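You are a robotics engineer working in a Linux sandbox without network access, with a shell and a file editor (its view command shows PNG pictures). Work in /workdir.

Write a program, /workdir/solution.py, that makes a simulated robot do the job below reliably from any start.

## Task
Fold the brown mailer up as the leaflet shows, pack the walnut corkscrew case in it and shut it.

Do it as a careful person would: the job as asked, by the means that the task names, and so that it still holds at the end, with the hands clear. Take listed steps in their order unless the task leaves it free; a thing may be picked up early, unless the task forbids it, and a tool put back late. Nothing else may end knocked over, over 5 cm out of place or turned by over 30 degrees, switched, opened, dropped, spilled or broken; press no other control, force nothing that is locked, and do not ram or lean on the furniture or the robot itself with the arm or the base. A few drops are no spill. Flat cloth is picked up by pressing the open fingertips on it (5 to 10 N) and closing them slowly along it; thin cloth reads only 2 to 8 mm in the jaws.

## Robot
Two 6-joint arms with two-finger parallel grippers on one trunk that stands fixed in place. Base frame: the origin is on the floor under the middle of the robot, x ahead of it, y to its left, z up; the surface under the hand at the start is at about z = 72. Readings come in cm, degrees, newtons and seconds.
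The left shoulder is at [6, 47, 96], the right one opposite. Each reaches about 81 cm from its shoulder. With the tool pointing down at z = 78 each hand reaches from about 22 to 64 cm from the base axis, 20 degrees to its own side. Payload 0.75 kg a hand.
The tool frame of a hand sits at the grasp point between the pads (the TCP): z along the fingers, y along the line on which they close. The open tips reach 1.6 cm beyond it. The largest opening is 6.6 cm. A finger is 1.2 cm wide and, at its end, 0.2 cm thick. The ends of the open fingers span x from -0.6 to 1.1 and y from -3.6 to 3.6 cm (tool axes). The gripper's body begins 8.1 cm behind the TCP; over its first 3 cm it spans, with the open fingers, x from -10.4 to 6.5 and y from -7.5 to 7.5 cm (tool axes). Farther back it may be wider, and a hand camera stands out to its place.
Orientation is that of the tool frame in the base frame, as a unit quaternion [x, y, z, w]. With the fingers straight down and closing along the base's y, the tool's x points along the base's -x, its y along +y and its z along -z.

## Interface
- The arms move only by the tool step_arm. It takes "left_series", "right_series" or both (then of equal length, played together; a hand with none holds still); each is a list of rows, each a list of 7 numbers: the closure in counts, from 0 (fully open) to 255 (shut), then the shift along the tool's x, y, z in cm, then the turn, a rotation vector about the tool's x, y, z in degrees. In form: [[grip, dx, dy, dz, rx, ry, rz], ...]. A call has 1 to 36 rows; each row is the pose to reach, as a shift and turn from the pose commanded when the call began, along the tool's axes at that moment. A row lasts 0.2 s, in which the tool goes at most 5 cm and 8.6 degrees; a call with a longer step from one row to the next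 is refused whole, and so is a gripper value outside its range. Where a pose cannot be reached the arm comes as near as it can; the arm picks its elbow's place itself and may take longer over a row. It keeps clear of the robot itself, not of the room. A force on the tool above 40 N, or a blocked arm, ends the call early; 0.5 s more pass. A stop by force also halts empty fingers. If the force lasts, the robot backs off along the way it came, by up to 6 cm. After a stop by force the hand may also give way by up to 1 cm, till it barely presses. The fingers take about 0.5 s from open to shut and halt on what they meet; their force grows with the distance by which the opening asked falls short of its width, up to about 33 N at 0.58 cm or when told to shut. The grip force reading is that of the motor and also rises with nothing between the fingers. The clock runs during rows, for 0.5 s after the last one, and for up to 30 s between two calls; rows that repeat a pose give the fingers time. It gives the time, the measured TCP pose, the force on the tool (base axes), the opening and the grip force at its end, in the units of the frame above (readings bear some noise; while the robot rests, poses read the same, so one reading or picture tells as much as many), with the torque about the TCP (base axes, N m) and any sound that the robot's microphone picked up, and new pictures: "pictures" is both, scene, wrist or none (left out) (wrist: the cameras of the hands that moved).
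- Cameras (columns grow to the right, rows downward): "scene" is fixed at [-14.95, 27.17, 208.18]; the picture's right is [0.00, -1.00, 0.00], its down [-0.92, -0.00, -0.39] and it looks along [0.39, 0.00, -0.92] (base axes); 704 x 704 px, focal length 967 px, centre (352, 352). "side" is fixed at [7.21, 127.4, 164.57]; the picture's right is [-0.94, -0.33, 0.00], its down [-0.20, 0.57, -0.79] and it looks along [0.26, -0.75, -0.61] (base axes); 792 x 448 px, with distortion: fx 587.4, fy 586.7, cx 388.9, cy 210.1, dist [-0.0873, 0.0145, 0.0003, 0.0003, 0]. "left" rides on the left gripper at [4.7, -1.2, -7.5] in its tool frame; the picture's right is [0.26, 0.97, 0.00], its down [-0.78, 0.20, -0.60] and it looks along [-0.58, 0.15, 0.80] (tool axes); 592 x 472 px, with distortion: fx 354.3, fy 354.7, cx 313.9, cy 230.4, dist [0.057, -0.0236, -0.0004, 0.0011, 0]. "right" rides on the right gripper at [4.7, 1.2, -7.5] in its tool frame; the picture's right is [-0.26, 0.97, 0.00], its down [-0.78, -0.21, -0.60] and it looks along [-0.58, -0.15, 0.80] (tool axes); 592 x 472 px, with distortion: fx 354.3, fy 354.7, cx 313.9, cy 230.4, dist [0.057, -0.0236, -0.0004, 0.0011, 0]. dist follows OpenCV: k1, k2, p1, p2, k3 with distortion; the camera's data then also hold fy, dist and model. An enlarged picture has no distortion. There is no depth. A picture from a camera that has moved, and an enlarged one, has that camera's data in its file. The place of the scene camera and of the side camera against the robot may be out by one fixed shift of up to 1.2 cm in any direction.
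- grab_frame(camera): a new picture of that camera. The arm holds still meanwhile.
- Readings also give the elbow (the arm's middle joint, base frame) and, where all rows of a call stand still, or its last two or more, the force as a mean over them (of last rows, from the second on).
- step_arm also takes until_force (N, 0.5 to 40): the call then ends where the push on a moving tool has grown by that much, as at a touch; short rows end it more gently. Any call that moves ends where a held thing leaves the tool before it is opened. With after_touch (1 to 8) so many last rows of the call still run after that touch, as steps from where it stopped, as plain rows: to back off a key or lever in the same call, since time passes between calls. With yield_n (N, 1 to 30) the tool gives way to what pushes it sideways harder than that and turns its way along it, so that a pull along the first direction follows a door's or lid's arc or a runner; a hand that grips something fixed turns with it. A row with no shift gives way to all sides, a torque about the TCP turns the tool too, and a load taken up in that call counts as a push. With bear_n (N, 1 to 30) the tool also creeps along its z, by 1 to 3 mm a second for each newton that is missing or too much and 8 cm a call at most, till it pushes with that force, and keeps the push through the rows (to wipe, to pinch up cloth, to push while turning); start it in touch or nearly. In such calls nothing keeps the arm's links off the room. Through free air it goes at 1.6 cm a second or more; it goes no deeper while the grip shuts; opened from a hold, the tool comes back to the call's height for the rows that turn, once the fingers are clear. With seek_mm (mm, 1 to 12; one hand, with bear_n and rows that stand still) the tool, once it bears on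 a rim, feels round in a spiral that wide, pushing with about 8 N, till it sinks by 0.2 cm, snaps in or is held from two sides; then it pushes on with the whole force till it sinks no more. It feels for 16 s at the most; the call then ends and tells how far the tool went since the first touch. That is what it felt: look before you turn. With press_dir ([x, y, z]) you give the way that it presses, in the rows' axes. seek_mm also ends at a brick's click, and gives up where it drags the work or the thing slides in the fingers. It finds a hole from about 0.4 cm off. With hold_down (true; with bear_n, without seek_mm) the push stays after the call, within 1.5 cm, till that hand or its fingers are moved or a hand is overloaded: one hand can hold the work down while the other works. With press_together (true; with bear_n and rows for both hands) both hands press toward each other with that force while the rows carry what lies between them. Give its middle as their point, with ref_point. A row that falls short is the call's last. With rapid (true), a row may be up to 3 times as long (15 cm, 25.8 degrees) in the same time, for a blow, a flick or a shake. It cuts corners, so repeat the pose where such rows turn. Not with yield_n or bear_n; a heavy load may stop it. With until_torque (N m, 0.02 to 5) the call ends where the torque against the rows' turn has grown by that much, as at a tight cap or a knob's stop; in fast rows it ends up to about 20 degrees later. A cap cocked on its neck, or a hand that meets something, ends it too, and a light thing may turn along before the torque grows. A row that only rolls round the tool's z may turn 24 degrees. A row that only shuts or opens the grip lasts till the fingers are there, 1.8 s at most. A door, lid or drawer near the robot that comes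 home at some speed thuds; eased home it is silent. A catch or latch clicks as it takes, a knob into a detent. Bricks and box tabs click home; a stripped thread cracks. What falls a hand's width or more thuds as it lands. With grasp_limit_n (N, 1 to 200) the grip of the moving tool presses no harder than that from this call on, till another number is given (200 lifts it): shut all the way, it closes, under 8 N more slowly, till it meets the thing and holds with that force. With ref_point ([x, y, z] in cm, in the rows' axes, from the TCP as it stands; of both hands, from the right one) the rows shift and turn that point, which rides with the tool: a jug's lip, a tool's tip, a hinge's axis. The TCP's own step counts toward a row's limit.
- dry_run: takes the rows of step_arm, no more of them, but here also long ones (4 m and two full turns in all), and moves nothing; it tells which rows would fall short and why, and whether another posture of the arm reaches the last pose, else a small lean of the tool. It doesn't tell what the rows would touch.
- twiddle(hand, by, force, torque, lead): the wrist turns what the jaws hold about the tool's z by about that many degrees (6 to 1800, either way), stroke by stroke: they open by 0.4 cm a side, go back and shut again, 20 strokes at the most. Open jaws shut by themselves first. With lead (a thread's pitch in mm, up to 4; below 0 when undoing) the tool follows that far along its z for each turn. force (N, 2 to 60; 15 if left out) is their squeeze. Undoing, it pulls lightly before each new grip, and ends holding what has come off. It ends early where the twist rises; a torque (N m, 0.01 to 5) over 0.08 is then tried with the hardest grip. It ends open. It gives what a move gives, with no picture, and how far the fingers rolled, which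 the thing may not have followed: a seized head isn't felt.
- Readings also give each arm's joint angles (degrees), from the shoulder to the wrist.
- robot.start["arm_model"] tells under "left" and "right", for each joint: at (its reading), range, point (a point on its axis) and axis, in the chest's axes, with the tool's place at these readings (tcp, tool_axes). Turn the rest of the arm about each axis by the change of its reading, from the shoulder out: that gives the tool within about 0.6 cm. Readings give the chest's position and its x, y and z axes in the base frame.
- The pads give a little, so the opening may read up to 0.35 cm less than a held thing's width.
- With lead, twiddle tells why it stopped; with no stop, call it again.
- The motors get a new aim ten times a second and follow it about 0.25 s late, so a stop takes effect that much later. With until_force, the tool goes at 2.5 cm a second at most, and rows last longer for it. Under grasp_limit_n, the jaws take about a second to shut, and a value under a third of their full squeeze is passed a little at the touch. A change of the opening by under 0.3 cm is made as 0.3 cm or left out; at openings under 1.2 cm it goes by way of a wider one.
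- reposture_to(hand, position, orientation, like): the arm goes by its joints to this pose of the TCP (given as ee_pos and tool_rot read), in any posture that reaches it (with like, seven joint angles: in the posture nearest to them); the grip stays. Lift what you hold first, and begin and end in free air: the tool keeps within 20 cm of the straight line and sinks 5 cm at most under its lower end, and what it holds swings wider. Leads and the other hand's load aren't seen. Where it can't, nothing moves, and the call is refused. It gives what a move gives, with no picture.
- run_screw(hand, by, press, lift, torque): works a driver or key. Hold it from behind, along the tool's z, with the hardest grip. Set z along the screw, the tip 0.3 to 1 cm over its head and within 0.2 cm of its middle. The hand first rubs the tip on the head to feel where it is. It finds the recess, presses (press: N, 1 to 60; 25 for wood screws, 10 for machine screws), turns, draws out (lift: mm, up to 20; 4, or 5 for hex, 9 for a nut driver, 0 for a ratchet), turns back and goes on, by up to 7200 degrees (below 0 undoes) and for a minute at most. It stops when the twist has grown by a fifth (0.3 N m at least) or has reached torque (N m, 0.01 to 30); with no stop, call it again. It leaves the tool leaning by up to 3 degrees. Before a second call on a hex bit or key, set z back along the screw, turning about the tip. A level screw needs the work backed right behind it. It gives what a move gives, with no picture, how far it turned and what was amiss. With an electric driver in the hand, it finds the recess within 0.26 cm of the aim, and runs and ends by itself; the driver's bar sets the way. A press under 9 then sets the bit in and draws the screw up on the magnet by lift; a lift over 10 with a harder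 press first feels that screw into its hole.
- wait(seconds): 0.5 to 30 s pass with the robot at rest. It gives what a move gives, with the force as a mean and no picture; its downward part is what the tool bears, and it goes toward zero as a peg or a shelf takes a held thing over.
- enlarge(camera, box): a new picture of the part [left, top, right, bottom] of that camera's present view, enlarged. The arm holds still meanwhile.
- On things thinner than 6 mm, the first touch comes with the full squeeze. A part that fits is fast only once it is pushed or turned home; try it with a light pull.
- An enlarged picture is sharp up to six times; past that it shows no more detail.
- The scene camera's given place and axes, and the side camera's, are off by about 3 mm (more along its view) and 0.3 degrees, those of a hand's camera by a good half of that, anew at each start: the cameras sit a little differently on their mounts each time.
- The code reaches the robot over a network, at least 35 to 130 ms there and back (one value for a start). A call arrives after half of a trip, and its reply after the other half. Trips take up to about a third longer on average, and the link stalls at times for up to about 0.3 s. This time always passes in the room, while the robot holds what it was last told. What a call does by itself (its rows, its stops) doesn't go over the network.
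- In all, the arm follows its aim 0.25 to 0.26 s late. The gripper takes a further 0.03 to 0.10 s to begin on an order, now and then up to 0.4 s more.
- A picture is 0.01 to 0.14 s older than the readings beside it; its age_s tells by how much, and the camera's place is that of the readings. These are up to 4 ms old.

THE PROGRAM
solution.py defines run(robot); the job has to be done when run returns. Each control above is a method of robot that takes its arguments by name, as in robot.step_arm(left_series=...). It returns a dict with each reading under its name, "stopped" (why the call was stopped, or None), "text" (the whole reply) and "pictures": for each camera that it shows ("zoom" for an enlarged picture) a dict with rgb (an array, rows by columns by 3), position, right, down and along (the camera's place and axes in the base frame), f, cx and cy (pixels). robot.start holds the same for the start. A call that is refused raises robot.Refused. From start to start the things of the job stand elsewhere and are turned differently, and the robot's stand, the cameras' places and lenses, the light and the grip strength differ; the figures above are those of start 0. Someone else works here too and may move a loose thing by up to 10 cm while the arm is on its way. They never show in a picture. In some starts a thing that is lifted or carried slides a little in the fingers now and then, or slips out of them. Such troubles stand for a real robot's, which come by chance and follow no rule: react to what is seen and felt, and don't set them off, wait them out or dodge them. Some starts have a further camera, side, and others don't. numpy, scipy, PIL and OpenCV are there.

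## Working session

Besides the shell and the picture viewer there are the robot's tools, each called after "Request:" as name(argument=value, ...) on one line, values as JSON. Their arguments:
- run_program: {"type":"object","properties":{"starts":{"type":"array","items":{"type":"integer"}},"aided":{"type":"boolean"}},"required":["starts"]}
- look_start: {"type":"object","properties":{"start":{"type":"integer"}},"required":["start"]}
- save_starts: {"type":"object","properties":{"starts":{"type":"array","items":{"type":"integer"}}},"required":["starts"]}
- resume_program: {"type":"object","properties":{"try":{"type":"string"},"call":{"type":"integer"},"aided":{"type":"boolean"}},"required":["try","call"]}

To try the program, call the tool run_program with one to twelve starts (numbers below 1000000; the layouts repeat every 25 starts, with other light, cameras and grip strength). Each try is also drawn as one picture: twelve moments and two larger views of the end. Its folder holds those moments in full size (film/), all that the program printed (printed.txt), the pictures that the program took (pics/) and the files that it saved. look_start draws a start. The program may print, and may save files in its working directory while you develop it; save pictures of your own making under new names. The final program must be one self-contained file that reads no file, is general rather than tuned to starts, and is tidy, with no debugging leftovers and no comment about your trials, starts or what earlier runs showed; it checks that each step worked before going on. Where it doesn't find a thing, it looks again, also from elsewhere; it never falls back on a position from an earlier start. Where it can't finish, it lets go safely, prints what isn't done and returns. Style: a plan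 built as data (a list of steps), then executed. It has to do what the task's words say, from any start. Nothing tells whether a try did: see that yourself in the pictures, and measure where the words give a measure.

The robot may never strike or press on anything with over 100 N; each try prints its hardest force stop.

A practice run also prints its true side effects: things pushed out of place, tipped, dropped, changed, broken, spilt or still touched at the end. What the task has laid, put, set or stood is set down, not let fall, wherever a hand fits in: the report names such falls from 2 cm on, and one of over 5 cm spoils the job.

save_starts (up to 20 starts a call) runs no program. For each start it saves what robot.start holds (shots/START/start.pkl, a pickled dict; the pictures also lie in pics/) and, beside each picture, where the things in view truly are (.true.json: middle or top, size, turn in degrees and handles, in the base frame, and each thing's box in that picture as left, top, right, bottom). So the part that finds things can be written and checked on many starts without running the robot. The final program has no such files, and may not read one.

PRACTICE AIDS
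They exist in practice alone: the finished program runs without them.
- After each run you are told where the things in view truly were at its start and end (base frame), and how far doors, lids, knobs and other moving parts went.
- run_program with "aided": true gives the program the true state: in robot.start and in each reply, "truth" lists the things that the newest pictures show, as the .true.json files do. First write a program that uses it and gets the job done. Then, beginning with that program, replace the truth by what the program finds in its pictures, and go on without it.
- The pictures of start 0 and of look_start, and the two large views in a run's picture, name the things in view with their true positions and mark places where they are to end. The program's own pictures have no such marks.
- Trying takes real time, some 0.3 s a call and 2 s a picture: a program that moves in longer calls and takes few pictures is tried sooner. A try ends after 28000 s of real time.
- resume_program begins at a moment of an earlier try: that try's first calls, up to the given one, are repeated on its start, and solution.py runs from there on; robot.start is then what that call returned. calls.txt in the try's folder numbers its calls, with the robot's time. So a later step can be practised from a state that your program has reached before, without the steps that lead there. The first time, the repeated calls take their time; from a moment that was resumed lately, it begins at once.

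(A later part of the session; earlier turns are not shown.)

```bash
cd /workdir && cat src/f_job.py
```

```text
# ---------------------------------------------------------------- folding
# Poses are written for the right hand in the mailer's frame; the left hand takes their mirror images.

LEFT, RIGHT, BOTH = ("left",), ("right",), HANDS
DEEPEST = 152   # degrees to which a crease can be folded


def tips(point, R, y=0.0, x=0.25):
    """Tool pose that puts a spot of the fingers' ends at a point."""
    return pose(np.asarray(point, float) - R @ [x, y, 1.6], R)


def back_off(T, by):
    return T @ pose((0, 0, -by))


def raised(T, by):
    return pose((0, 0, by)) @ T


def turn_about(T, point, vec):
    R = rot(vec)
    return pose(np.asarray(point) - R @ point, R) @ T


def side_folds(outer, roll):
    """Angles of a side flap's three creases; the one nearer the base takes most of the roll."""
    top = np.interp(roll, [0, 24, 100, 130, 180], [0, 13, 88, 100, 90])
    return {"right outer": outer, "right top": top, "right inner": roll - top}


def other(hand):
    return HANDS[hand == "left"]


def mirrored(hand, T):
    return T if hand == "right" else MIRROR_X @ T @ MIRROR_Y


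def poke(arm, point):
    """Tool pose with the fingertips on a point; near the shoulder the hand leans towards it, or an outward push would jam."""
    ray = (point - arm.shoulder)[:2]
    lean = np.interp(np.linalg.norm(ray), [36, 57, 72], [-20, 6, 52])
    return tips(point, aim(degrees(atan2(ray[1], ray[0])), lean, 90 * arm.side))


Way = namedtuple("Way", "poses reach strain")
BLANK_SPOTS = [(s * x, y, CARD) for s in (-1, 1)
               for x, y in ((11, 0), (5, 0), (0, 0), (3, -4), (4, 7.5), (0, 12.5), (5, 15), (0, 18))]
WALL_TOP = tips((8.8, 0, 5.1), aim(180, 40, 180), x=-0.3)
CASE_GRASPS = [tips((0, 0, 0.7 + 0.01 * lean), aim(0, lean)) for lean in range(6, 37, 5)]


class Job:
    """The robot's skills, and what it knows of the mailer and the case."""

    def __init__(self, robot):
        self.rig = Rig(robot)
        self.eyes = Eyes(self.rig)
        self.box = self.case = None     # poses of the mailer and of the case, while that is outside it
        self.grasp = None               # the tool's pose in the frame of the case that it holds
        self.packed = False             # whether the case has been seen in the mailer
        self.seen = dict.fromkeys(CREASES, 0.0)     # the creases' angles at the last look
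        self.angles = dict(self.seen)               # and as the step since should have left them
        self.edge = None                # y of the table's right edge
        self.holder = None              # the hand that holds the mailer, with its pose and push
        self.surveyed = {}              # where the blank lay when each arm was calibrated
        self.nudged = False             # whether the back wall has been set upright since it was last strained
        self.pressed = False            # whether the lid has been pressed home since it was last closed
        self.slack = 1.0                # share of the usual tolerance for the mailer's place
        self.felt = set()               # the hands that have felt the blank's height

    def world(self, hand, T):
        return self.box @ mirrored(hand, T)

    def here(self, hand):
        return mirrored(hand, inv(self.box) @ self.rig.arms[hand].true())

    def go(self, hands, way, speed=12.0, gaps=None, force=None, **options):
        """Move through poses; force: what the fingertips are to push with, one for all poses or one for each."""
        way = way if isinstance(way, list) else [way]
        forces = np.broadcast_to(0.0 if force is None else force, (len(way), 3))
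        ways = {h: [self.rig.arms[h].loaded(self.world(h, T), self.box[:3, :3] @ (F * [SIDE[h], 1, 1]))
                    for T, F in zip(way, forces)] for h in hands}
        return self.rig.move(ways, speed, gaps, **options)

    def obstacles(self, hand):
        """Points of what a hand has to keep clear of."""
        rest = self.rig.arms[other(hand)]
        things = [apply(self.box, card_points(self.angles)), apply(rest.true(), hand_points(rest.gap))]
        if self.case is not None and not len(self.rig.arms[hand].load):
            things.append(apply(self.case, CASE_POINTS))
        return np.vstack(things)

    def travel(self, hand, T, gap=None):
        """Go through free air to a pose in the base frame."""
        arm = self.rig.arms[hand]
        corners = find_route(arm, arm.reach(T), max(arm.opening, gap or 0), self.obstacles(hand))
        return self.rig.play({hand: self.rig.swing_path(hand, corners)}, gap, free=True)

    def swing(self, hands, T, gap=None):
        for hand in hands:
            self.travel(hand, self.world(hand, T), gap)

    def park(self):
        """Let go of the mailer and take the hands out of the camera's way."""
        for hand, arm in sorted(self.rig.arms.items(), key=lambda item: item[1].braced):
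            if arm.braced:
                self.let_go()
            if np.any(np.array(apart(arm.true(), parked(hand))) > (3, 15)):
                self.travel(hand, parked(hand))

    def lift_off(self, hands, by=6):
        here = {h: raised(self.rig.arms[h].true(), 0.8) for h in hands}
        self.rig.move({h: [T, back_off(T, by)] for h, T in here.items()}, 10, free=True)

    def dwell(self, seconds):
        self.rig.take(self.rig.robot.wait(seconds=seconds))

    def observe(self, creases):
        """Find the mailer and the case in the scene camera's pictures."""
        full = self.eyes.grab()
        if max(self.angles.values()) < 5 and not creases:
            self.box = self.eyes.find_blank(full, first=self.box is None)
        else:
            if self.angles["back"] > 20:
                creases += ("lid",) if any(map(self.locked, HANDS)) else ("back", "lid")
            self.box, self.angles = self.read_folds(full, [name for name in CREASES if name in creases])
        self.seen = dict(self.angles)
        if self.edge is None:
            self.edge = find_table_edge(full)
        if not self.packed:
            self.place_case(Evidence(full, self.box[:3, 3]).find_case())

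    def read_folds(self, full, creases):
        """Pose and angles of the mailer; the tuck flap, and what is not as expected, are looked at from the side too."""
        changed = max(abs(self.seen[name] - a) for name, a in self.angles.items()) > 15
        scene, box, angles = self.eyes.find_mailer(full, self.box, [self.angles, self.seen][:1 + changed], creases)
        doubts = self.doubts(angles, creases)
        if doubts:
            hand = "right" if doubts[0].startswith("right") else "left"
            self.travel(hand, vantage(hand, box), OPEN)
            box, angles = self.eyes.confirm(hand, scene, box, [self.angles, angles], creases)
            self.park()
        return box, angles

    def doubts(self, angles, creases):
        return [name for name in creases if name == "tuck" or abs(angles[name] - self.angles[name]) > 15]

    def place_case(self, case):
        """Take note of where the case has been seen, if it has."""
        if case is not None:
            self.packed = self.locked("left") and np.all(np.abs((inv(self.box) @ case)[:2, 3]) < (4, 3.8))
            self.case = None if self.packed else case

    def look(self, *creases):
        """Bring what is known up to date; where the mailer is not made out, try again with the hands elsewhere."""
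        for ahead in (16, 0):
            with suppress(Failed):
                return self.observe(creases)
            self.rig.swing({hand: parked(hand, ahead) for hand in HANDS})
        self.observe(creases)

    def seek_case(self):
        """Look for the case with the right hand's camera, in the mailer and then over the table."""
        arm = self.rig.arms["right"]
        for spot in [self.box[:3, 3]] + [np.array([x, y, TABLE]) for x, y in ((54, -12), (54, 4), (42, -14))]:
            ray = unit((spot - arm.shoulder) * [1, 1, 0])
            T = pose(spot - 13 * ray + [0, 0, 27], aim(degrees(atan2(ray[1], ray[0])) / 2, 0))
            if not self.case_known() and arm.solve(T) is not None:
                self.travel("right", T, OPEN)
                self.place_case(self.eyes.from_hand("right", spot).find_case())

    def unmoved(self, far, turn):
        """Look again and tell whether the mailer still lies where it did."""
        before = self.box
        self.park()
        self.look()
        return np.all(np.array(apart(before, self.box)) < (far, turn))

    def survey(self, hand):
        """Calibrate an arm by what its camera sees of the flat blank."""
        self.surveyed.pop(hand, None)
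        self.eyes.sights[hand] = []
        for T in survey_poses(self.rig.arms[hand], self.box):
            self.rig.swing({hand: T})
            self.eyes.sight(hand, self.box)
        if self.unmoved(0.3, 1) and len(self.eyes.sights[hand]) >= 3:
            self.surveyed[hand] = self.box

    def feel(self, hand):
        """Correct the arm's height by touching the blank."""
        self.hold(hand, tips((2, 0, CARD), aim(180, 25, 180), x=-0.3), force=12)
        self.rig.arms[hand].shift[2] -= np.clip(apply(self.here(hand), (-0.3, 0, 1.6))[2] - CARD + 0.05, -0.5, 0.5)
        if self.unmoved(2, 10):
            self.felt.add(hand)

    def rub(self, ways, gap, press, check=None):
        """Set the fingertips on a thing and slide it over the table."""
        arms, pushed = {h: self.rig.arms[h] for h in ways}, {}
        for hand, way in ways.items():
            self.travel(hand, raised(way[0], 5), gap)
            steps = np.diff([apply(T, TIP) for T in way[:1] + way], axis=0)
            steps /= np.linalg.norm(steps, axis=1)[:, None] + 0.1
            outward = max(steps[-1] @ unit((way[0][:3, 3] - arms[hand].shoulder) * [1, 1, 0]), 0)
            pushes = press * (1 - 0.45 * outward) * (0.5 * steps - [0, 0, 1])      # going outward, the joints' friction adds to it
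            pushed[hand] = [arms[hand].loaded(T, F) for T, F in zip(way, pushes)]
        if check:
            check()
        self.rig.move({h: raised(way[0], 0.7) for h, way in ways.items()}, 9, free=True)
        self.rig.move({h: way[:1] + way for h, way in pushed.items()}, 5)
        self.rig.move({h: [raised(arm.true(), z) for z in (-0.3, 1, 6)] for h, arm in arms.items()}, 6)

    def drag(self, goal, press):
        """Slide the blank towards a pose under both hands, or under the left alone till the right can reach it."""
        def ways(hand):
            """For each spot on the blank the hand's poses, their greatest reach, and how awkward they are."""
            for spot in BLANK_SPOTS:
                points = np.array([apply(B, spot) for B in poses])
                reach = np.linalg.norm((points - self.rig.arms[hand].shoulder)[:, :2], axis=1)
                strain = max(reach.max() - 50, 0) + 0.5 * max(38 - reach.min(), 0) + 3 * max(np.abs(points[:, 0] - 38).max() - 8, 0)
                yield Way([poke(self.rig.arms[hand], p) for p in points], reach.max(), strain + 0.02 * np.linalg.norm(spot))

        def strain(pair):
            both = list(zip(*(way.poses[::4] for way in pair)))
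            span = min(L[1, 3] - R[1, 3] for L, R in both)
            room = min(cdist(apply(L, GRIPPER[::5]), apply(R, GRIPPER[::5])).min() for L, R in both)
            return sum(way.strain for way in pair) + 4 * max(17 - span, 0) + 6 * max(5.5 - room, 0)

        goal = pose(goal[:3, 3], self.box[:3, :3] @ rot_z(np.clip(yaw_of(inv(self.box) @ goal), -45, 45)))
        poses = [blend(self.box, goal, s) for s in np.linspace(0, 1.04, 9)]      # the fingers slip a little
        chosen = min(product(ways("left"), ways("right")), key=strain)
        if chosen[1].reach > 64:
            poses = [pose(B[:3, 3], self.box[:3, :3]) for B in poses]
            chosen = [min(ways("left"), key=lambda way: way.strain)]
        self.rub({hand: way.poses for hand, way in zip(HANDS, chosen)}, 0, press)
        self.box = poses[-1]

    def hold(self, hand, T, gap=OPEN, force=14):
        """Hold the mailer down with the fingertips."""
        self.swing((hand,), back_off(T, 9), gap)
        self.go((hand,), back_off(T, 0.7), 9, free=True)
        self.go((hand,), [T, T], 3, force=[(0, 0, -3), (0, 0, -force)])
        self.holder = (hand, self.world(hand, T), force)
        self.rig.arms[hand].braced = True
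        self.note("held", (hand,))

    def let_go(self):
        """End the hold on the mailer."""
        (hand, T, _), self.holder = self.holder, None
        self.rig.arms[hand].braced = False
        if self.rig.arms[hand].opening > 1:
            self.lift_off((hand,), 9)
        else:
            gap = 2.5 if T[2, 3] < TABLE + 10 else 4
            self.rig.move({hand: [T, T, T, raised(T, 6)]}, 9, [0, gap, gap, gap], free=True)

    def stroke(self, hand, way, speed=6.0, steady=False):
        """Work through stations of pose, opening and push, while the holding hand takes the reaction or stays steady."""
        pushes = [self.box[:3, :3] @ (np.array(F) * [SIDE[hand], 1, 1]) for _, _, F in way]
        ways = {hand: [self.rig.arms[hand].loaded(self.world(hand, T), F) for (T, _, _), F in zip(way, pushes)]}
        gaps = {hand: [gap for _, gap, _ in way]}
        if self.holder and not steady:
            helper, T, force = self.holder
            ways[helper] = [self.rig.arms[helper].loaded(T, F * [-0.8, -0.8, 0] - [0, 0, force]) for F in pushes]
        self.rig.move(ways, speed, gaps)

    def catch(self, hand, station, then):
        """Set a fingertip on the table by a flap's edge, press it against the edge and go on from there, slowly."""
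        T, gap, push = station
        push = np.array(push) * [1, 1, 0]
        outside = pose(-0.8 * unit(push)) @ T
        self.swing((hand,), raised(outside, 7), gap)
        self.go((hand,), raised(outside, 0.5), 9, free=True)
        way = [(P, gap, s * push - [0, 0, down]) for P, s, down in (
            (outside, 0, 5), (outside, 0.3, 3), (outside, 0.7, 3), (T, 0.7, 3), (T, 1, 3), (T, 1, 3))]
        self.stroke(hand, way + then, 2.5)

    def miss(self, hand, station):
        """By how much the fingertips have fallen short of a station."""
        return apply(station[0], TIP) - apply(self.here(hand), TIP)

    def check_hooked(self, hand, station):
        """A finger that has slipped off an edge is carried on by its push."""
        if self.miss(hand, station) @ unit(np.array(station[2]) * [1, 1, 0]) < -1.5:
            self.lift_off((hand,))
            raise Failed("the finger slipped off the edge")

    def raise_front(self, hand):
        """Lift the wall's edge on one corner of a fingertip, roll the other corner in under it and push the wall over."""
        def hooking(height, tilt, heading, down):
            R = rot_y(tilt) @ aim(heading, np.interp(heading, [81, 98], [5.5, 6.5]), 90)
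            return tips((6, -9.95, height), R, -OPEN / 2, 0.85), OPEN, (0.9, 9, -down)

        def station(a, load=1.0):
            R = rot_y(17) @ aim(np.interp(a, [25, 60], [98, 90]), np.interp(a, [80, 130], [6.5, 12]), 90)
< truncated lines 297-513 >
...lf.angles, **{f"{hand} {name}": a for name, a in zip(("outer", "top", "inner"), folds)}})
        self.nudged &= self.rig.clicks > clicks or self.locked(other(hand))
        self.note("off", (hand,))

    def nudge_back(self, hand):
        """Push the lid forward by its wing, so that the back wall rests as upright as it can."""
        def station(a):
            return tips(on_panel("lid", {"back": a}, 9.5, 15.5), aim(186, 50, 90), 0, 1.0), 0, (0, 0, 0)

        self.grip_front(other(hand))
        self.swing((hand,), back_off(station(68)[0], 6), 0)
        self.go((hand,), station(68)[0], 9, free=True)
        self.stroke(hand, [station(a) for a in (80, 90, 100)], 6)
        self.note("nudged", (hand,))
        self.nudged, self.angles["back"] = True, 88
        self.stroke(hand, [station(90), station(78), (back_off(station(78)[0], 6), 0, (0, 0, 0))], 8)
        self.note("off", (hand,))

    def slide(self, goal):
        """Slide the mailer to another place by its front wall."""
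        self.grip_front("right" if max(self.box[1, 3], goal[1, 3]) < 9 and self.angles["right wing"] < 30 else "left")
        hand, T, force = self.holder
        arm, moved = self.rig.arms[hand], goal @ inv(self.box) @ T
        arm.braced = False
        self.rig.move({hand: [T, moved]}, 6)
        held = self.rig.arms[hand].loaded(moved, np.array([0, 0, -force]))
        self.rig.move({hand: [held, held]}, 3)
        arm.braced, self.box, self.holder = True, goal, (hand, moved, force)

    def bring(self, goal):
        """Move the mailer to a place, by whatever hold it offers at this stage."""
        press, self.slack = 11 * self.slack, 1.0
        if self.angles["front"] < 70:
            self.drag(goal, press)
        elif self.angles["left wing"] < 30:
            self.slide(goal)
        else:
            poses = [blend(self.box, goal, s) for s in np.linspace(0, 1, 6)]
            self.rub({h: [B @ mirrored(h, WALL_TOP) for B in poses] for h in HANDS}, OPEN, press)
            self.box = goal

    def stands_at(self, place, leeway):
        return np.all(np.r_[np.abs(place - self.box)[:2, 3], apart(self.box, place)[1]] / (1.2, 2.2, 5) < min(leeway, self.slack))

    def taken_ground(self, place):
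        """Places on the table that the mailer and the right hand need for the work."""
        card = card_points(self.angles)[::3]
        swept = [apply(blend(self.box, place, s), card)[:, :2] for s in np.linspace(0, 1, 8)]
        return cKDTree(np.vstack(swept + [np.mgrid[20:x, -32:y].reshape(2, -1).T for x, y in ((47, 0), (52, -12))]))

    @staticmethod
    def room(ground, case):
        return ground.query(apply(case, CASE_POINTS[CASE_POINTS[:, 2] == 0])[:, :2])[0].min()

    def case_clear(self, place):
        return self.room(self.taken_ground(place), self.case) > 1.0

    def case_spots(self, place):
        """Places on the table at which the case is out of the way, the best first."""
        ground, shoulder = self.taken_ground(place), self.rig.arms["right"].shoulder
        spots = [flat(x, y, yaw) for x in range(54, 64) for y in np.arange(max(self.edge + 3.8, -20), -4) for yaw in (0, 20)]
        return sorted(spots, key=lambda T: 0.1 * (np.linalg.norm(T[:3, 3] - shoulder) + T[1, 3]) - min(self.room(ground, T), 3))

    def in_reach(self, T):
        arm = self.rig.arms["right"]
        return arm.solve(pose(1.2 * unit(T[:3, 3] - arm.shoulder)) @ T) is not None

    def case_grasps(self, case):
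        """The case's frame turned to point away from the arm, and the poses in it from which it can be taken."""
        if case[:3, 0] @ (case[:3, 3] - self.rig.arms["right"].shoulder) < 0:
            case = case @ pose(R=rot_z(180))
        grasps = [G for G in CASE_GRASPS if self.in_reach(case @ G)]
        card = cKDTree(apply(self.box, card_points(self.angles))) if grasps else None
        return case, [G for G in grasps if card.query(apply(case @ G, GRIPPER))[0].min() > 1]

    def pull_case(self):
        """Draw the case under the fingertips to the nearest place at which it can be taken."""
        ground = cKDTree(apply(self.box, card_points(self.angles))[:, :2])
        shifts = sorted(((x, y, 0) for x in range(-14, 9) for y in range(-16, 5) if hypot(x, y) > 2), key=np.linalg.norm)
        spots = (pose(shift) @ self.case for shift in shifts if self.case[1, 3] + shift[1] > self.edge + 4.5)
        spot = next((T for T in spots if self.room(ground, T) > 1.5 and len(self.case_grasps(T)[1]) > 3), None)
        if spot is None:
            raise Failed("there is no place at which the case can be taken")
        along = unit(spot[:3, 3] - self.case[:3, 3])
        points = np.linspace(self.case[:3, 3] - along, spot[:3, 3], 8) + (0, 0, CASE[2])
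        self.rub({"right": [poke(self.rig.arms["right"], p) for p in points]}, 0, 12, partial(self.check_case, 1.8))
        self.case = spot

    def check_case(self, within):
        if not self.eyes.from_hand("right", self.case[:3, 3]).shows_case(self.case, within):
            self.case = None
            raise Failed("the case is no longer where it was seen")

    def take_case(self, case, grasp):
        arm = self.rig.arms["right"]
        self.case, self.grasp = case, grasp
        self.travel("right", raised(case @ grasp, 6), OPEN)
        self.check_case(0.8)
        self.rig.move({"right": case @ grasp}, 8, free=True)
        self.rig.rest(RIGHT, 3, 0)
        self.note("took", RIGHT)
        if abs(arm.gap - CASE[1] + 0.15) > 0.4:
            raise Failed("the jaws did not close on the case")
        arm.load = apply(inv(grasp), CASE_POINTS)
        self.rig.move({"right": raised(case @ grasp, 2.5)}, 8)

    def set_case(self, spot):
        arm, T = self.rig.arms["right"], spot @ self.grasp
        self.travel("right", raised(T, 2.5))
        self.rig.move({"right": [raised(T, 0.4), arm.loaded(T, np.array([0, 0, -3.0]))]}, 5)
        arm.load, self.case = Arm.load, spot
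        self.rig.rest(RIGHT, 3, OPEN)
        self.note("set", RIGHT)
        self.rig.move({"right": raised(T, 6)}, 9, free=True)

    def move_case(self, place):
        spots, (case, grasps) = self.case_spots(place), self.case_grasps(self.case)
        for spot in spots[:12]:
            for grasp in grasps:
                if self.in_reach(spot @ grasp):
                    self.take_case(case, grasp)
                    return self.set_case(spot)
        self.pull_case()

    def pack(self):
        def held(y, z, tilt):
            return turn_about(pose((0, y, z), rot_z(180)), (0, y - 2.4, z), (tilt, 0, 0)) @ self.grasp

        case, grasps = self.case_grasps(self.case)
        if not grasps:
            return self.pull_case()
        self.take_case(case, grasps[0])
        self.swing(RIGHT, pose((17, 0, 0)) @ held(-2.5, 8.5, 16))
        self.go(RIGHT, held(-2.5, 8, 16), 15, free=True)
        self.note("above", RIGHT)
        self.go(RIGHT, [held(-1.2, 5.3, 16), held(0.1, 2, 16), held(0.5, 0.5, 16)], 5)
        self.note("in", RIGHT)
        self.go(RIGHT, [held(0.5, CARD, 16), held(0.3, CARD, 10)], 3, force=(0, 0, -3))
        self.note("down", RIGHT)
        self.rig.arms["right"].load, self.case = Arm.load, None
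        self.rig.rest(RIGHT, 3, 5.6)
        self.note("open", RIGHT)
        self.go(RIGHT, [held(0.3, 1, 10), held(-0.5, 3, 16), held(-3, 7, 16)], 8, free=True)
        self.note("off", RIGHT)

    def grip_tuck(self, hand):
        slope = self.angles["back"] + self.angles["lid"] + self.angles["tuck"] - 90
        T = tips(on_panel("tuck", self.angles, 4, 21.2, CARD / 2), rot((slope, 0, 0)) @ aim(180, 16, 180))
        self.grip(hand, T, back_off(T, 6), 5, 8)

    def fold_wing(self, hand):
        def station(w, load=1.0):
            folds, marks = {**self.angles, "right wing": w}, [0, 45, 90, 125, 155]
            forward = np.interp(w, marks, [-12, -5, 8, 20, 32]) + folds["back"] + folds["lid"] - 90
            R = rot((forward, 0, 0)) @ aim(180, np.interp(w, marks, [28, 25, 20, 12, 6]), 90)
            x, y = np.interp(w, marks, [0.85, 0.8, 0.25, -0.3, -0.3]), np.interp(w, marks, [0, 0.2, 0.25, 0.2, 0.1])
            push = load * np.interp(w, [0, 15], [1, 4.4]) * panel_poses(folds)["right wing"][:3, 2]
            return tips(on_panel("right wing", folds, 10.9, 16.7), R, y, x), 0, push

        self.grip_tuck(other(hand))
        T = pose((0, 1.2, 0)) @ station(0)[0]
        self.swing((hand,), back_off(T, 7), 0)
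        self.go((hand,), T, 9, free=True)
        self.stroke(hand, [station(w) for w in np.linspace(0, 155, 14)], 5)
        self.note("over", (hand,))
        self.dwell(2.5)
        T = station(75)[0]
        self.stroke(hand, [station(w, 0) for w in (140, 120, 100, 75)] + [(back_off(T, 7), 0, (0, 0, 0))], 9)
        self.angles[hand + " wing"] = 97
        self.note("off", (hand,))

    def fold_tuck(self):
        """Take the tuck flap by its end and roll the hand about its crease."""
        def station(t, forward=1.0):
            folds = {**self.angles, "lid": np.interp(forward * t, [0, 30], [self.angles["lid"], 10]), "tuck": t}
            R = rot((folds["back"] + folds["lid"] + t - 90, 0, 0)) @ aim(180, 72, 180)
            return tips(on_panel("tuck", folds, 5.2, 21.9, CARD / 2), R)

        self.hold("left", WALL_TOP, force=12)
        T = station(self.angles["tuck"], 0)
        self.swing(RIGHT, back_off(T, 6), 5)
        self.go(RIGHT, T, 9, free=True)
        self.pinch("right")
        self.note("gripped", RIGHT)
        self.go(RIGHT, [station(t) for t in np.linspace(10, 106, 13)], 6, force=(0, 0, -1.5), spin=24)
        self.note("over", RIGHT)
        self.dwell(7)
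        self.note("dwelt", RIGHT)
        self.go(RIGHT, [station(t, f) for t, f in ((95, 0.3), (85, 0.2), (75, 0.15), (66, 0.1), (58, 0))], 6, spin=24)
        self.note("back", RIGHT)
        self.go(RIGHT, [station(58, 0)] * 2 + [back_off(station(58, 0), 5)], 9, 3, free=True)
        self.angles.update(lid=7, tuck=50)
        self.note("off", RIGHT)

    def close_lid(self):
        """Fold the tuck under one fingertip, pinch the corner of lid and tuck, carry it in and press the lid home."""
        def corner(lid, tuck):
            """The fingertips' spots on the tuck and the lid, and the two creases."""
            folds = {**self.angles, "lid": lid, "tuck": tuck}
            return [on_panel(name, folds, 0, y) for name, y in (("tuck", 22.4), ("lid", 17.4), ("lid", 19.9), ("lid", 9.95))]

        def hand(tilt):
            return rot((tilt, 0, 0)) @ aim(180, np.interp(tilt, [5, 30], [26, 12]))

        def pushing(share, tuck, gap, tilt):
            lid, tuck = rest + share * give, max(tuck, bent + 18 * min(share, 0.5))
            spot, _, *creases = corner(lid, tuck)
            moments = np.interp(tuck - bent, [0, 22, 41], [0, 10, 15]), min(19, 3 * share * give, 0.9 * give)
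            force = np.linalg.solve([np.cross([1, 0, 0], spot - crease)[1:] for crease in creases], moments)
            return tips(spot, hand(lid + tilt), gap / 2, 0.75), gap, np.r_[0, force]

        def pinching(lid, tuck, along):
            front, rear, *_ = corner(lid, tuck)
            gap, tilt = np.linalg.norm(front - rear), lid + tuck / 2 - 90
            return tips(front, hand(tilt), gap / 2, 0.75), gap, rot((lid, 0, 0)) @ [0, -2.8, -along]

        def pressing(lid, gap, tilt, down):
            return tips(corner(lid, 90)[1], hand(tilt), -gap / 2, 0.75), gap, (0, 0, -down)

        self.hold("left", WALL_TOP, force=14)
        self.pressed = False
        rest, bent = self.angles["lid"], self.angles["tuck"]
        give = np.clip(50 - rest, 2, 21)    # degrees by which the lid yields to the push on the tuck
        T, gap, _ = pushing(0, bent, 4.6, -3)
        T = pose((0, 0.5, 0.5)) @ T
        self.swing(RIGHT, raised(T, 3), gap)
        self.go(RIGHT, T, 9, free=True)
        self.note("at", RIGHT)
        trim = np.zeros(3)      # the tuck holds the lid by its spring, so it must not be folded too far
        for way in ([pushing(0.15, bent + 6, 4.6, -7), pushing(0.25, 72, 4.6, -12), pushing(0.5, 84, 4.6, -21)],
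                    [pushing(0.7, 91, 4.5, -29), pushing(0.9, 98, 4.2, -35)],
                    [pushing(1, 103, 3.8, -38), pinching(rest + give + 2, 107, 5)], [pinching(rest + give + 4, 111, 3)]):
            self.stroke("right", [(pose(trim) @ T, gap, push) for T, gap, push in way], 2.5)
            trim += np.clip(self.miss("right", way[-1]), -0.5, 0.5) * [0, 0.8, 0.8]
            self.note("pushed", RIGHT)
        self.stroke("right", [pinching(a, 111, 2.5) for a in np.linspace(rest + give + 4, 80, 9)[1:]], 4)
        self.note("entered", RIGHT)
        self.stroke("right", [pressing(79, 3.6, 30, 4), pressing(81, 5, 12, 5), pressing(86, 5.5, 0, 8), pressing(91, 5.5, -3, 12)], 3)
        self.note("pressed", RIGHT)
        self.dwell(10)
        self.stroke("right", [pressing(91, 5.5, -3, 3), pressing(88, 5.5, -3, 0), pressing(82, 5.5, -3, 0)], 1.5)
        self.angles.update(lid=90, tuck=90)
        self.lift_off(RIGHT, 8)
        self.note("off", RIGHT)

    def press_lid(self):
        """Press the lid home at its front edge, and leave it time to show whether it stays."""
        def station(lid):
            return tips(on_panel("lid", {**self.angles, "lid": lid}, 0, 18.8), aim(180, 15))

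        self.swing(RIGHT, raised(station(self.angles["lid"] - 5), 4), 0)
        self.go(RIGHT, raised(station(self.angles["lid"] - 5), 0.2), 8, free=True)
        self.go(RIGHT, [station(91)] * 2, 3, force=[(0, 0, -4), (0, 0, -14)])
        self.note("pressed", RIGHT)
        self.dwell(25)
        self.angles.update(lid=90, tuck=90)
        self.go(RIGHT, [station(91), station(87), raised(station(87), 5)], 4)
        self.note("off", RIGHT)
        self.dwell(20)
        self.pressed = True
        self.note("off", RIGHT)

    def locked(self, hand):
        return is_locked(self.angles, hand)

    def case_known(self):
        return self.packed or self.case is not None

    def recover(self):
        """After a mishap: put down what is held, let go and draw both hands back."""
        right = self.rig.arms["right"]
        self.holder, self.slack = None, 0.6
        with suppress(Failed, self.rig.robot.Refused):
            if len(right.load) and right.gap > CASE[1] - 0.6:
                self.rig.move({"right": raised(right.true(), 4)}, 6)
                self.set_case(self.case)
        right.load = Arm.load
        for _ in range(3):
            with suppress(Failed, self.rig.robot.Refused):
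                for hand, arm in sorted(self.rig.arms.items(), key=lambda item: item[1].braced):
                    arm.braced = False
                    if arm.true()[2, 3] < TABLE + 25 and not self.rig.withdraw(hand, 1):
                        self.rig.withdraw(hand, 0)
                self.park()
                for hand in HANDS:
                    self.rig.settle(hand)
                return

    def note(self, tag, hands, y=0):
        pass
```

```bash
cd /workdir && sed -n 290,520p src/f_job.py
```

```text
        """Lift the wall's edge on one corner of a fingertip, roll the other corner in under it and push the wall over."""
        def hooking(height, tilt, heading, down):
            R = rot_y(tilt) @ aim(heading, np.interp(heading, [81, 98], [5.5, 6.5]), 90)
            return tips((6, -9.95, height), R, -OPEN / 2, 0.85), OPEN, (0.9, 9, -down)

        def station(a, load=1.0):
            R = rot_y(17) @ aim(np.interp(a, [25, 60], [98, 90]), np.interp(a, [80, 130], [6.5, 12]), 90)
            gap = np.interp(a, [50, 100], [OPEN, 3])
            if a < 82:
                point = on_panel("front", {"front": a}, 6, -9.95) - (0, 0, np.interp(a, [35, 65], [0, 0.9]))
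            else:
                point = on_panel("front", {"front": a}, 6, -8.85)
            push = np.interp(a, [25, 45, 62, 90, 130, 150], [9, 7, 6.3, 6, 4.5, 3]) * np.array([np.interp(a, [15, 45], [0.1, -0.35]), 1, 0])
            down = np.interp(a, [15, 40, 80, 130, 150], [-4, 0, 0, 4.5, 6])
            return tips(point, R, -gap / 2, np.interp(a, [60, 82], [0.85, 0])), gap, load * (push - [0, 0, down])

        self.hold(other(hand), tips((1.2, 4.5, CARD), aim(180, 37, 180), x=-0.3), force=13)
        start = max(self.angles["front"], 12)
        if start < 20:
            self.catch(hand, hooking(0, 0, 81, 3), [hooking(0.02 * tilt, tilt, 81, 2 - tilt / 20) for tilt in range(0, 21, 5)])
            self.note("lifted", (hand,))
            self.stroke(hand, [hooking(0.4 + 0.05 * s, 20, 81 + 17 * s, 1 - 2.5 * s) for s in (0.25, 0.5, 0.75, 1)]
                        + [hooking(0.45 + 0.5 * s, 20 - 2 * s, 98, -1.5 - 2.5 * s) for s in (0.25, 0.5, 0.75, 1)]
                        + [station(start + 3)], 2.5, steady=True)
            self.note("rolled", (hand,))
            self.check_hooked(hand, station(start + 3))
        else:
            T = pose((0, -1.2, 0)) @ station(start)[0]
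            self.swing((hand,), raised(T, 6), OPEN)
            self.go((hand,), T, 9, free=True)
        way = [station(a) for a in np.linspace(min(start + 5, 60), 60, 9)] if start < 60 else [station(start)]
        self.stroke(hand, way, 3, steady=start < 20)
        self.note("half", (hand,))
        self.stroke(hand, [station(a) for a in np.linspace(max(start, 60), DEEPEST, 13)[1:]], 4)
        self.note("over", (hand,))
        self.dwell(10)
        self.note("dwelt", (hand,))
        self.stroke(hand, [station(a, s) for a, s in ((140, 0.3), (122, 0.2), (105, 0.1), (88, 0), (72, 0))], 8)
        self.angles.update({"front": 87, "left front ear": -15, "right front ear": -15})
        self.lift_off((hand,), 9)
        self.note("off", (hand,))

    def lift_lid(self, hand, to=76):
        """Lift a wing's rear edge on one corner of a fingertip, roll the other corner in under it and carry it up."""
        def station(a, tilt, turn, load=1.0):
            edge = on_panel("lid", {"back": a, "lid": min(0.8 * a, 11) * load}, 9.0, 18.86)
            R = rot(tilt * np.array([0.34, 0.94, 0])) @ aim(np.interp(a, [25, to], [-110, -97]) + turn, 5.5 + 0.2 * tilt, 90)
            push = np.interp(a, [10, 16, 30, to], [6.5, 5, 4, 2.3]) * np.array([-0.4, -0.92, 0])
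            return tips(edge - (0, 0, np.interp(a, [35, to], [0, 1.5])), R, -OPEN / 2, -0.3), OPEN, load * push

        self.hold(other(hand), tips((2.5, 0.3, CARD), aim(105, 16, 180), x=-0.3))
        T, gap, push = station(0, 0, 14)
        self.catch(hand, (T, gap, push), [(raised(T, z), gap, push - [0, 0, down]) for z, down in ((0, 1.5), (0, 0), (0.1, 0), (0.25, 0))])
        self.stroke(hand, [station(a, 0, 14) for a in (1.5, 2.5, 4, 6)], 2.5)
        self.note("lifted", (hand,))
        self.stroke(hand, [station(7, 14, 14), station(8, 30, 14), station(8, 30, -6)], 2.5)
        self.note("rolled", (hand,))
        self.stroke(hand, [station(a, 30, -6) for a in (10, 12, 15, 18, 22, 26, 30)], 3)
        self.note("past", (hand,))
        self.stroke(hand, [station(a, np.interp(a, [30, 60], [30, 12]), -4) for a in np.linspace(30, to, 8)[1:]], 6)
        self.note("up", (hand,))
        self.dwell(3)
        self.stroke(hand, [station(a, 12, 0, 0) for a in (to - 15, to - 30, to - 45, to - 54)], 10)
        self.angles["back"] = 38
        self.lift_off((hand,), 7)
        self.note("off", (hand,))

    def raise_back(self, hand):
        """Push the lid over from behind, sliding towards its crease so that the back wall takes the bend."""
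        def station(a, load=1.0):
            R = rot((-np.interp(a, [38, 90, 130], [14, 20, 24]), 0, 0)) @ aim(180, np.interp(a, [38, 100], [45, 25]))
            folds = {"back": a, "lid": load * np.interp(a, [38, 65, 115, 140], [0, 10, 10, 5])}
            x, y = 0.8, np.interp(a, [114, 140], [22, 10.8])
            point = on_panel("lid", folds, x, 24.15) - (0, 0, 2) if a < 80 else on_panel("lid", folds, x, y)
            push = np.interp(a, [38, 60, 130, 145], [0, 26, 26, 36]) / (y - 5.15)
            return tips(point, R, -0.2), 0, load * push * np.array([0, -sin(radians(a)), cos(radians(a))])

        self.hold(other(hand), tips((15.8, 0, CARD), aim(180, 25, 180), x=-0.3))
        T = pose((0, 1.3, 0)) @ station(self.angles["back"], 0)[0]
        self.swing((hand,), raised(T, 5), 0)
        self.go((hand,), T, 10, free=True)
        self.stroke(hand, [station(a) for a in np.linspace(self.angles["back"], 110, 9)], 10)
        self.note("upright", (hand,))
        self.stroke(hand, [station(a) for a in np.linspace(116, DEEPEST, 8)], 7)
        self.note("over", (hand,))
        self.dwell(7)
        self.stroke(hand, [station(a, 0) for a in (140, 130, 120, 110, 95, 81)], 12)
        self.angles.update({"back": 88, "lid": 9, "left back ear": -13, "right back ear": -13})
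        self.lift_off((hand,), 6)
        self.note("off", (hand,))

    def pinch(self, hand):
        self.rig.rest((hand,), 4, 0)
        if not 0.08 < self.rig.arms[hand].gap < 0.9:
            raise Failed("the jaws did not close on the board")

    def grip(self, hand, T, above, gap, force):
        """Take a standing panel by its faces and hold the mailer down by it."""
        self.swing((hand,), above, gap)
        self.go((hand,), T, 9, free=True)
        self.pinch(hand)
        self.go((hand,), [T, T], 3, force=[(0, 0, -3), (0, 0, -force)])
        self.holder = (hand, self.world(hand, T), force)
        self.rig.arms[hand].braced = True
        self.note("gripped", (hand,))

    def grip_front(self, hand):
        T = tips((4.0, -5.15, 2.7), aim(180, 42))
        if self.angles[hand + " outer"] > 60:
            T = tips((4.3, -5.15, 2.7), aim(180, 29, 180))
        self.grip(hand, T, raised(T, 5), 3, 10)

    def fold_ear(self, hand, wall):
        name = f"right {wall} ear"

        def station(b, load=1.0):
            folds = {wall: np.interp(b, [0, 20, 100, 140], [self.angles[wall], 90, 90, 90 if wall == "front" else 81]), name: b}
            push = 2.0 * load * panel_poses(folds)[name][:3, 2] - (0, 0, np.interp(b, [60, 120], [0, 0.5]))
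            if wall == "back":
                R = aim(np.interp(b, [0, 80, 155], [188, 168, 154]), 53, -90)
                return tips(on_panel(name, folds, 12.0, 7.3), R, 0, np.interp(b, [0, 60, 120], [-0.5, -0.1, 0.8])), 0, push
            point = on_panel(name, folds, 12.0, -7.3)
            gap = float(np.clip(point[1] + 7.2, 1.5, 5.5))
            return tips(point, aim(180, 36), -gap / 2 - np.interp(b, [0, 40, 110], [0.6, 0.2, 0]), np.interp(b, [20, 60], [0.25, -0.2])), gap, push

        self.grip_front(other(hand))
        self.nudged = False
        start = min(self.angles[f"{hand} {wall} ear"], -15)
        T, gap, push = station(start)
        T = pose((0.05 * start - 1.25) * unit(push)) @ T
        self.swing((hand,), back_off(T, 7), gap)
        self.go((hand,), T, 9, free=True)
        self.stroke(hand, [station(b) for b in np.linspace(start + 3, 155, 15)], 5)
        self.note("over", (hand,))
        self.dwell(7)
        T, gap, _ = station(80)
        self.stroke(hand, [station(b, 0) for b in (140, 120, 100, 80)] + [(back_off(raised(T, 1), 7), gap, (0, 0, 0))], 9)
        self.angles.update({f"{hand} {wall} ear": 95, wall: 77 if wall == "back" else 88})
        self.note("off", (hand,))

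    def lift_side(self, hand):
        """Tilt the mailer by its front wall, put the fingers under the side flap's edge and carry it up."""
        def station(a, t, load=1.0):
            R = aim(np.interp(a, [40, 90], [180, 168]), 42)
            folds, slope = side_folds(a, t), a + t
            point = on_panel("right inner", folds, 18.97, -2.2) + 2.2 * (rot_y(14.6) @ R[:, 2]) * np.array([1, 0, 1])
            if slope > 63:
                point = on_panel("right inner", folds, 16.8, -2.2)
            push = load * 2.0 * np.array([-sin(radians(slope)), 0, cos(radians(slope))])
            return tips(point, R, 0, -0.3), 2.0, push

        self.grip_front(other(hand))
        helper, held, force = self.holder
        s, far = SIDE[hand], 9.0 if self.angles[other(hand) + " outer"] > 60 else 19.0
        tilt = degrees(3.6 / (19 + far))
        tilted = self.box @ turn_about(inv(self.box) @ held, (-s * far, 0, 0), (0, -s * tilt, 0))
        T, gap, _ = station(12, 8)
        self.swing((hand,), pose((4, 0, 6)) @ T, gap)
        self.rig.arms[helper].braced = False
        self.rig.move({helper: [held, tilted]}, 3)
        self.note("tilted", (helper,))
        self.go((hand,), [pose((3, 0, 0)) @ T, T], 8, free=True)
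        self.note("under", (hand,))
        self.stroke(hand, [station(13, 10), station(15, 12)], 2)
        self.rig.arms[helper].braced = True
        self.note("down", (hand,))
        self.stroke(hand, [station(a, np.interp(a, [15, 40], [12, 14])) for a in (22, 30, 40, 50, 60, 70, 80, 88)], 6)
        self.note("up", (hand,))
        self.stroke(hand, [station(90, t) for t in (30, 50, 70)], 6)
        self.note("over", (hand,))
        self.dwell(4)
        self.stroke(hand, [station(a, t, 0) for a, t in ((80, 55), (65, 45), (50, 35), (38, 28))], 9)
        self.angles.update({hand + " outer": 48, hand + " top": 35})
        self.lift_off((hand,), 4)
        self.note("off", (hand,))

    def roll_side(self, hand):
        """Push the inner wall over the ears and down with one finger while the other backs the outer wall, then clamp."""
        def station(a, t, load=1.0):
            folds, slope = side_folds(a, t), a + t
            point = on_panel("right inner", folds, np.interp(t, [110, 150], [17.4, 18.0]), -1.5)
            gap = max(np.interp(t, [90, 115], [9.7, 9.05]) - point[0], 2.0 if t < 100 else 0)
            push = load * np.interp(t, [40, 80, 110], [1.5, 3, 4]) * panel_poses(folds)["right inner"][:3, 2]
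            R = rot((12, 0, 0)) @ aim(180, np.interp(slope, [110, 180], [12, 2]), -90)
            return tips(point, R, -gap / 2 - np.interp(slope, [150, 210], [0.2, 0])), gap, push * [t < 105, 0, 1]

        def backing(a, lean, gap):
            """With the flap curled already, the outer finger stands the wall up while the inner one passes over it."""
            push = np.interp(a, [45, 90], [0, 4]) * panel_poses({"right outer": a})["right outer"][:3, 2]
            point = on_panel("right outer", {"right outer": a}, 12.9, -1.5)
            return tips(point, rot((12, 0, 0)) @ aim(180, lean, -90), gap / 2), gap, push

        def clamp(lean, gap):
            return tips((9.0, -1.5, 1.1), rot((12, 0, 0)) @ aim(180, lean, -90), gap / 2), 0, (0, 0, 0)

        self.grip_front(other(hand))
        clicks = self.rig.clicks
        if self.angles[hand + " top"] + self.angles[hand + " inner"] < 72:
            T, gap, _ = station(38, 28)
            T = pose((0.8, 0, 0)) @ T
            self.swing((hand,), raised(T, 5), gap)
            way = [station(*w) for w in ((50, 38), (62, 48), (74, 58), (84, 70), (89, 82), (90, 94), (90, 106))]
        else:
            T = backing(25, 22, OPEN)[0]
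            self.swing((hand,), back_off(T, 8), OPEN)
            way = [backing(*w) for w in ((45, 22, OPEN), (68, 22, OPEN), (90, 24, OPEN), (90, 24, 4.6), (90, 12, 4))]
        self.go((hand,), T, 9, free=True)
        self.stroke(hand, way, 6)
        self.note("t106", (hand,))
        self.stroke(hand, [station(90, t) for t in (118, 130, 140, 150, 158)], 4)
        self.note("t160", (hand,))
        self.stroke(hand, [clamp(-3, 2.0)] * 3, 3)
        self.note("clamp", (hand,))
        for out, back in ((8, -6), (12, -8), (14, -10), (14, -10)):
            for lean in (out, back):
                self.stroke(hand, [clamp(lean, self.rig.arms[hand].gap)], 3)
                self.note("rock", (hand,))
            if self.rig.clicks > clicks:
                break
        self.stroke(hand, [clamp(0, self.rig.arms[hand].gap)], 3)
        T = station(90, 180)[0]
        self.stroke(hand, [(T, 2.4, (0, 0, 0))] * 2 + [(raised(T, 7), 2.4, (0, 0, 0))], 9)
        folds = (90, 82, 97) if self.rig.clicks > clicks else (46, 42, 68)
        self.angles = squared({**self.angles, **{f"{hand} {name}": a for name, a in zip(("outer", "top", "inner"), folds)}})
        self.nudged &= self.rig.clicks > clicks or self.locked(other(hand))
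        self.note("off", (hand,))

    def nudge_back(self, hand):
        """Push the lid forward by its wing, so that the back wall rests as upright as it can."""
        def station(a):
            return tips(on_panel("lid", {"back": a}, 9.5, 15.5), aim(186, 50, 90), 0, 1.0), 0, (0, 0, 0)
```

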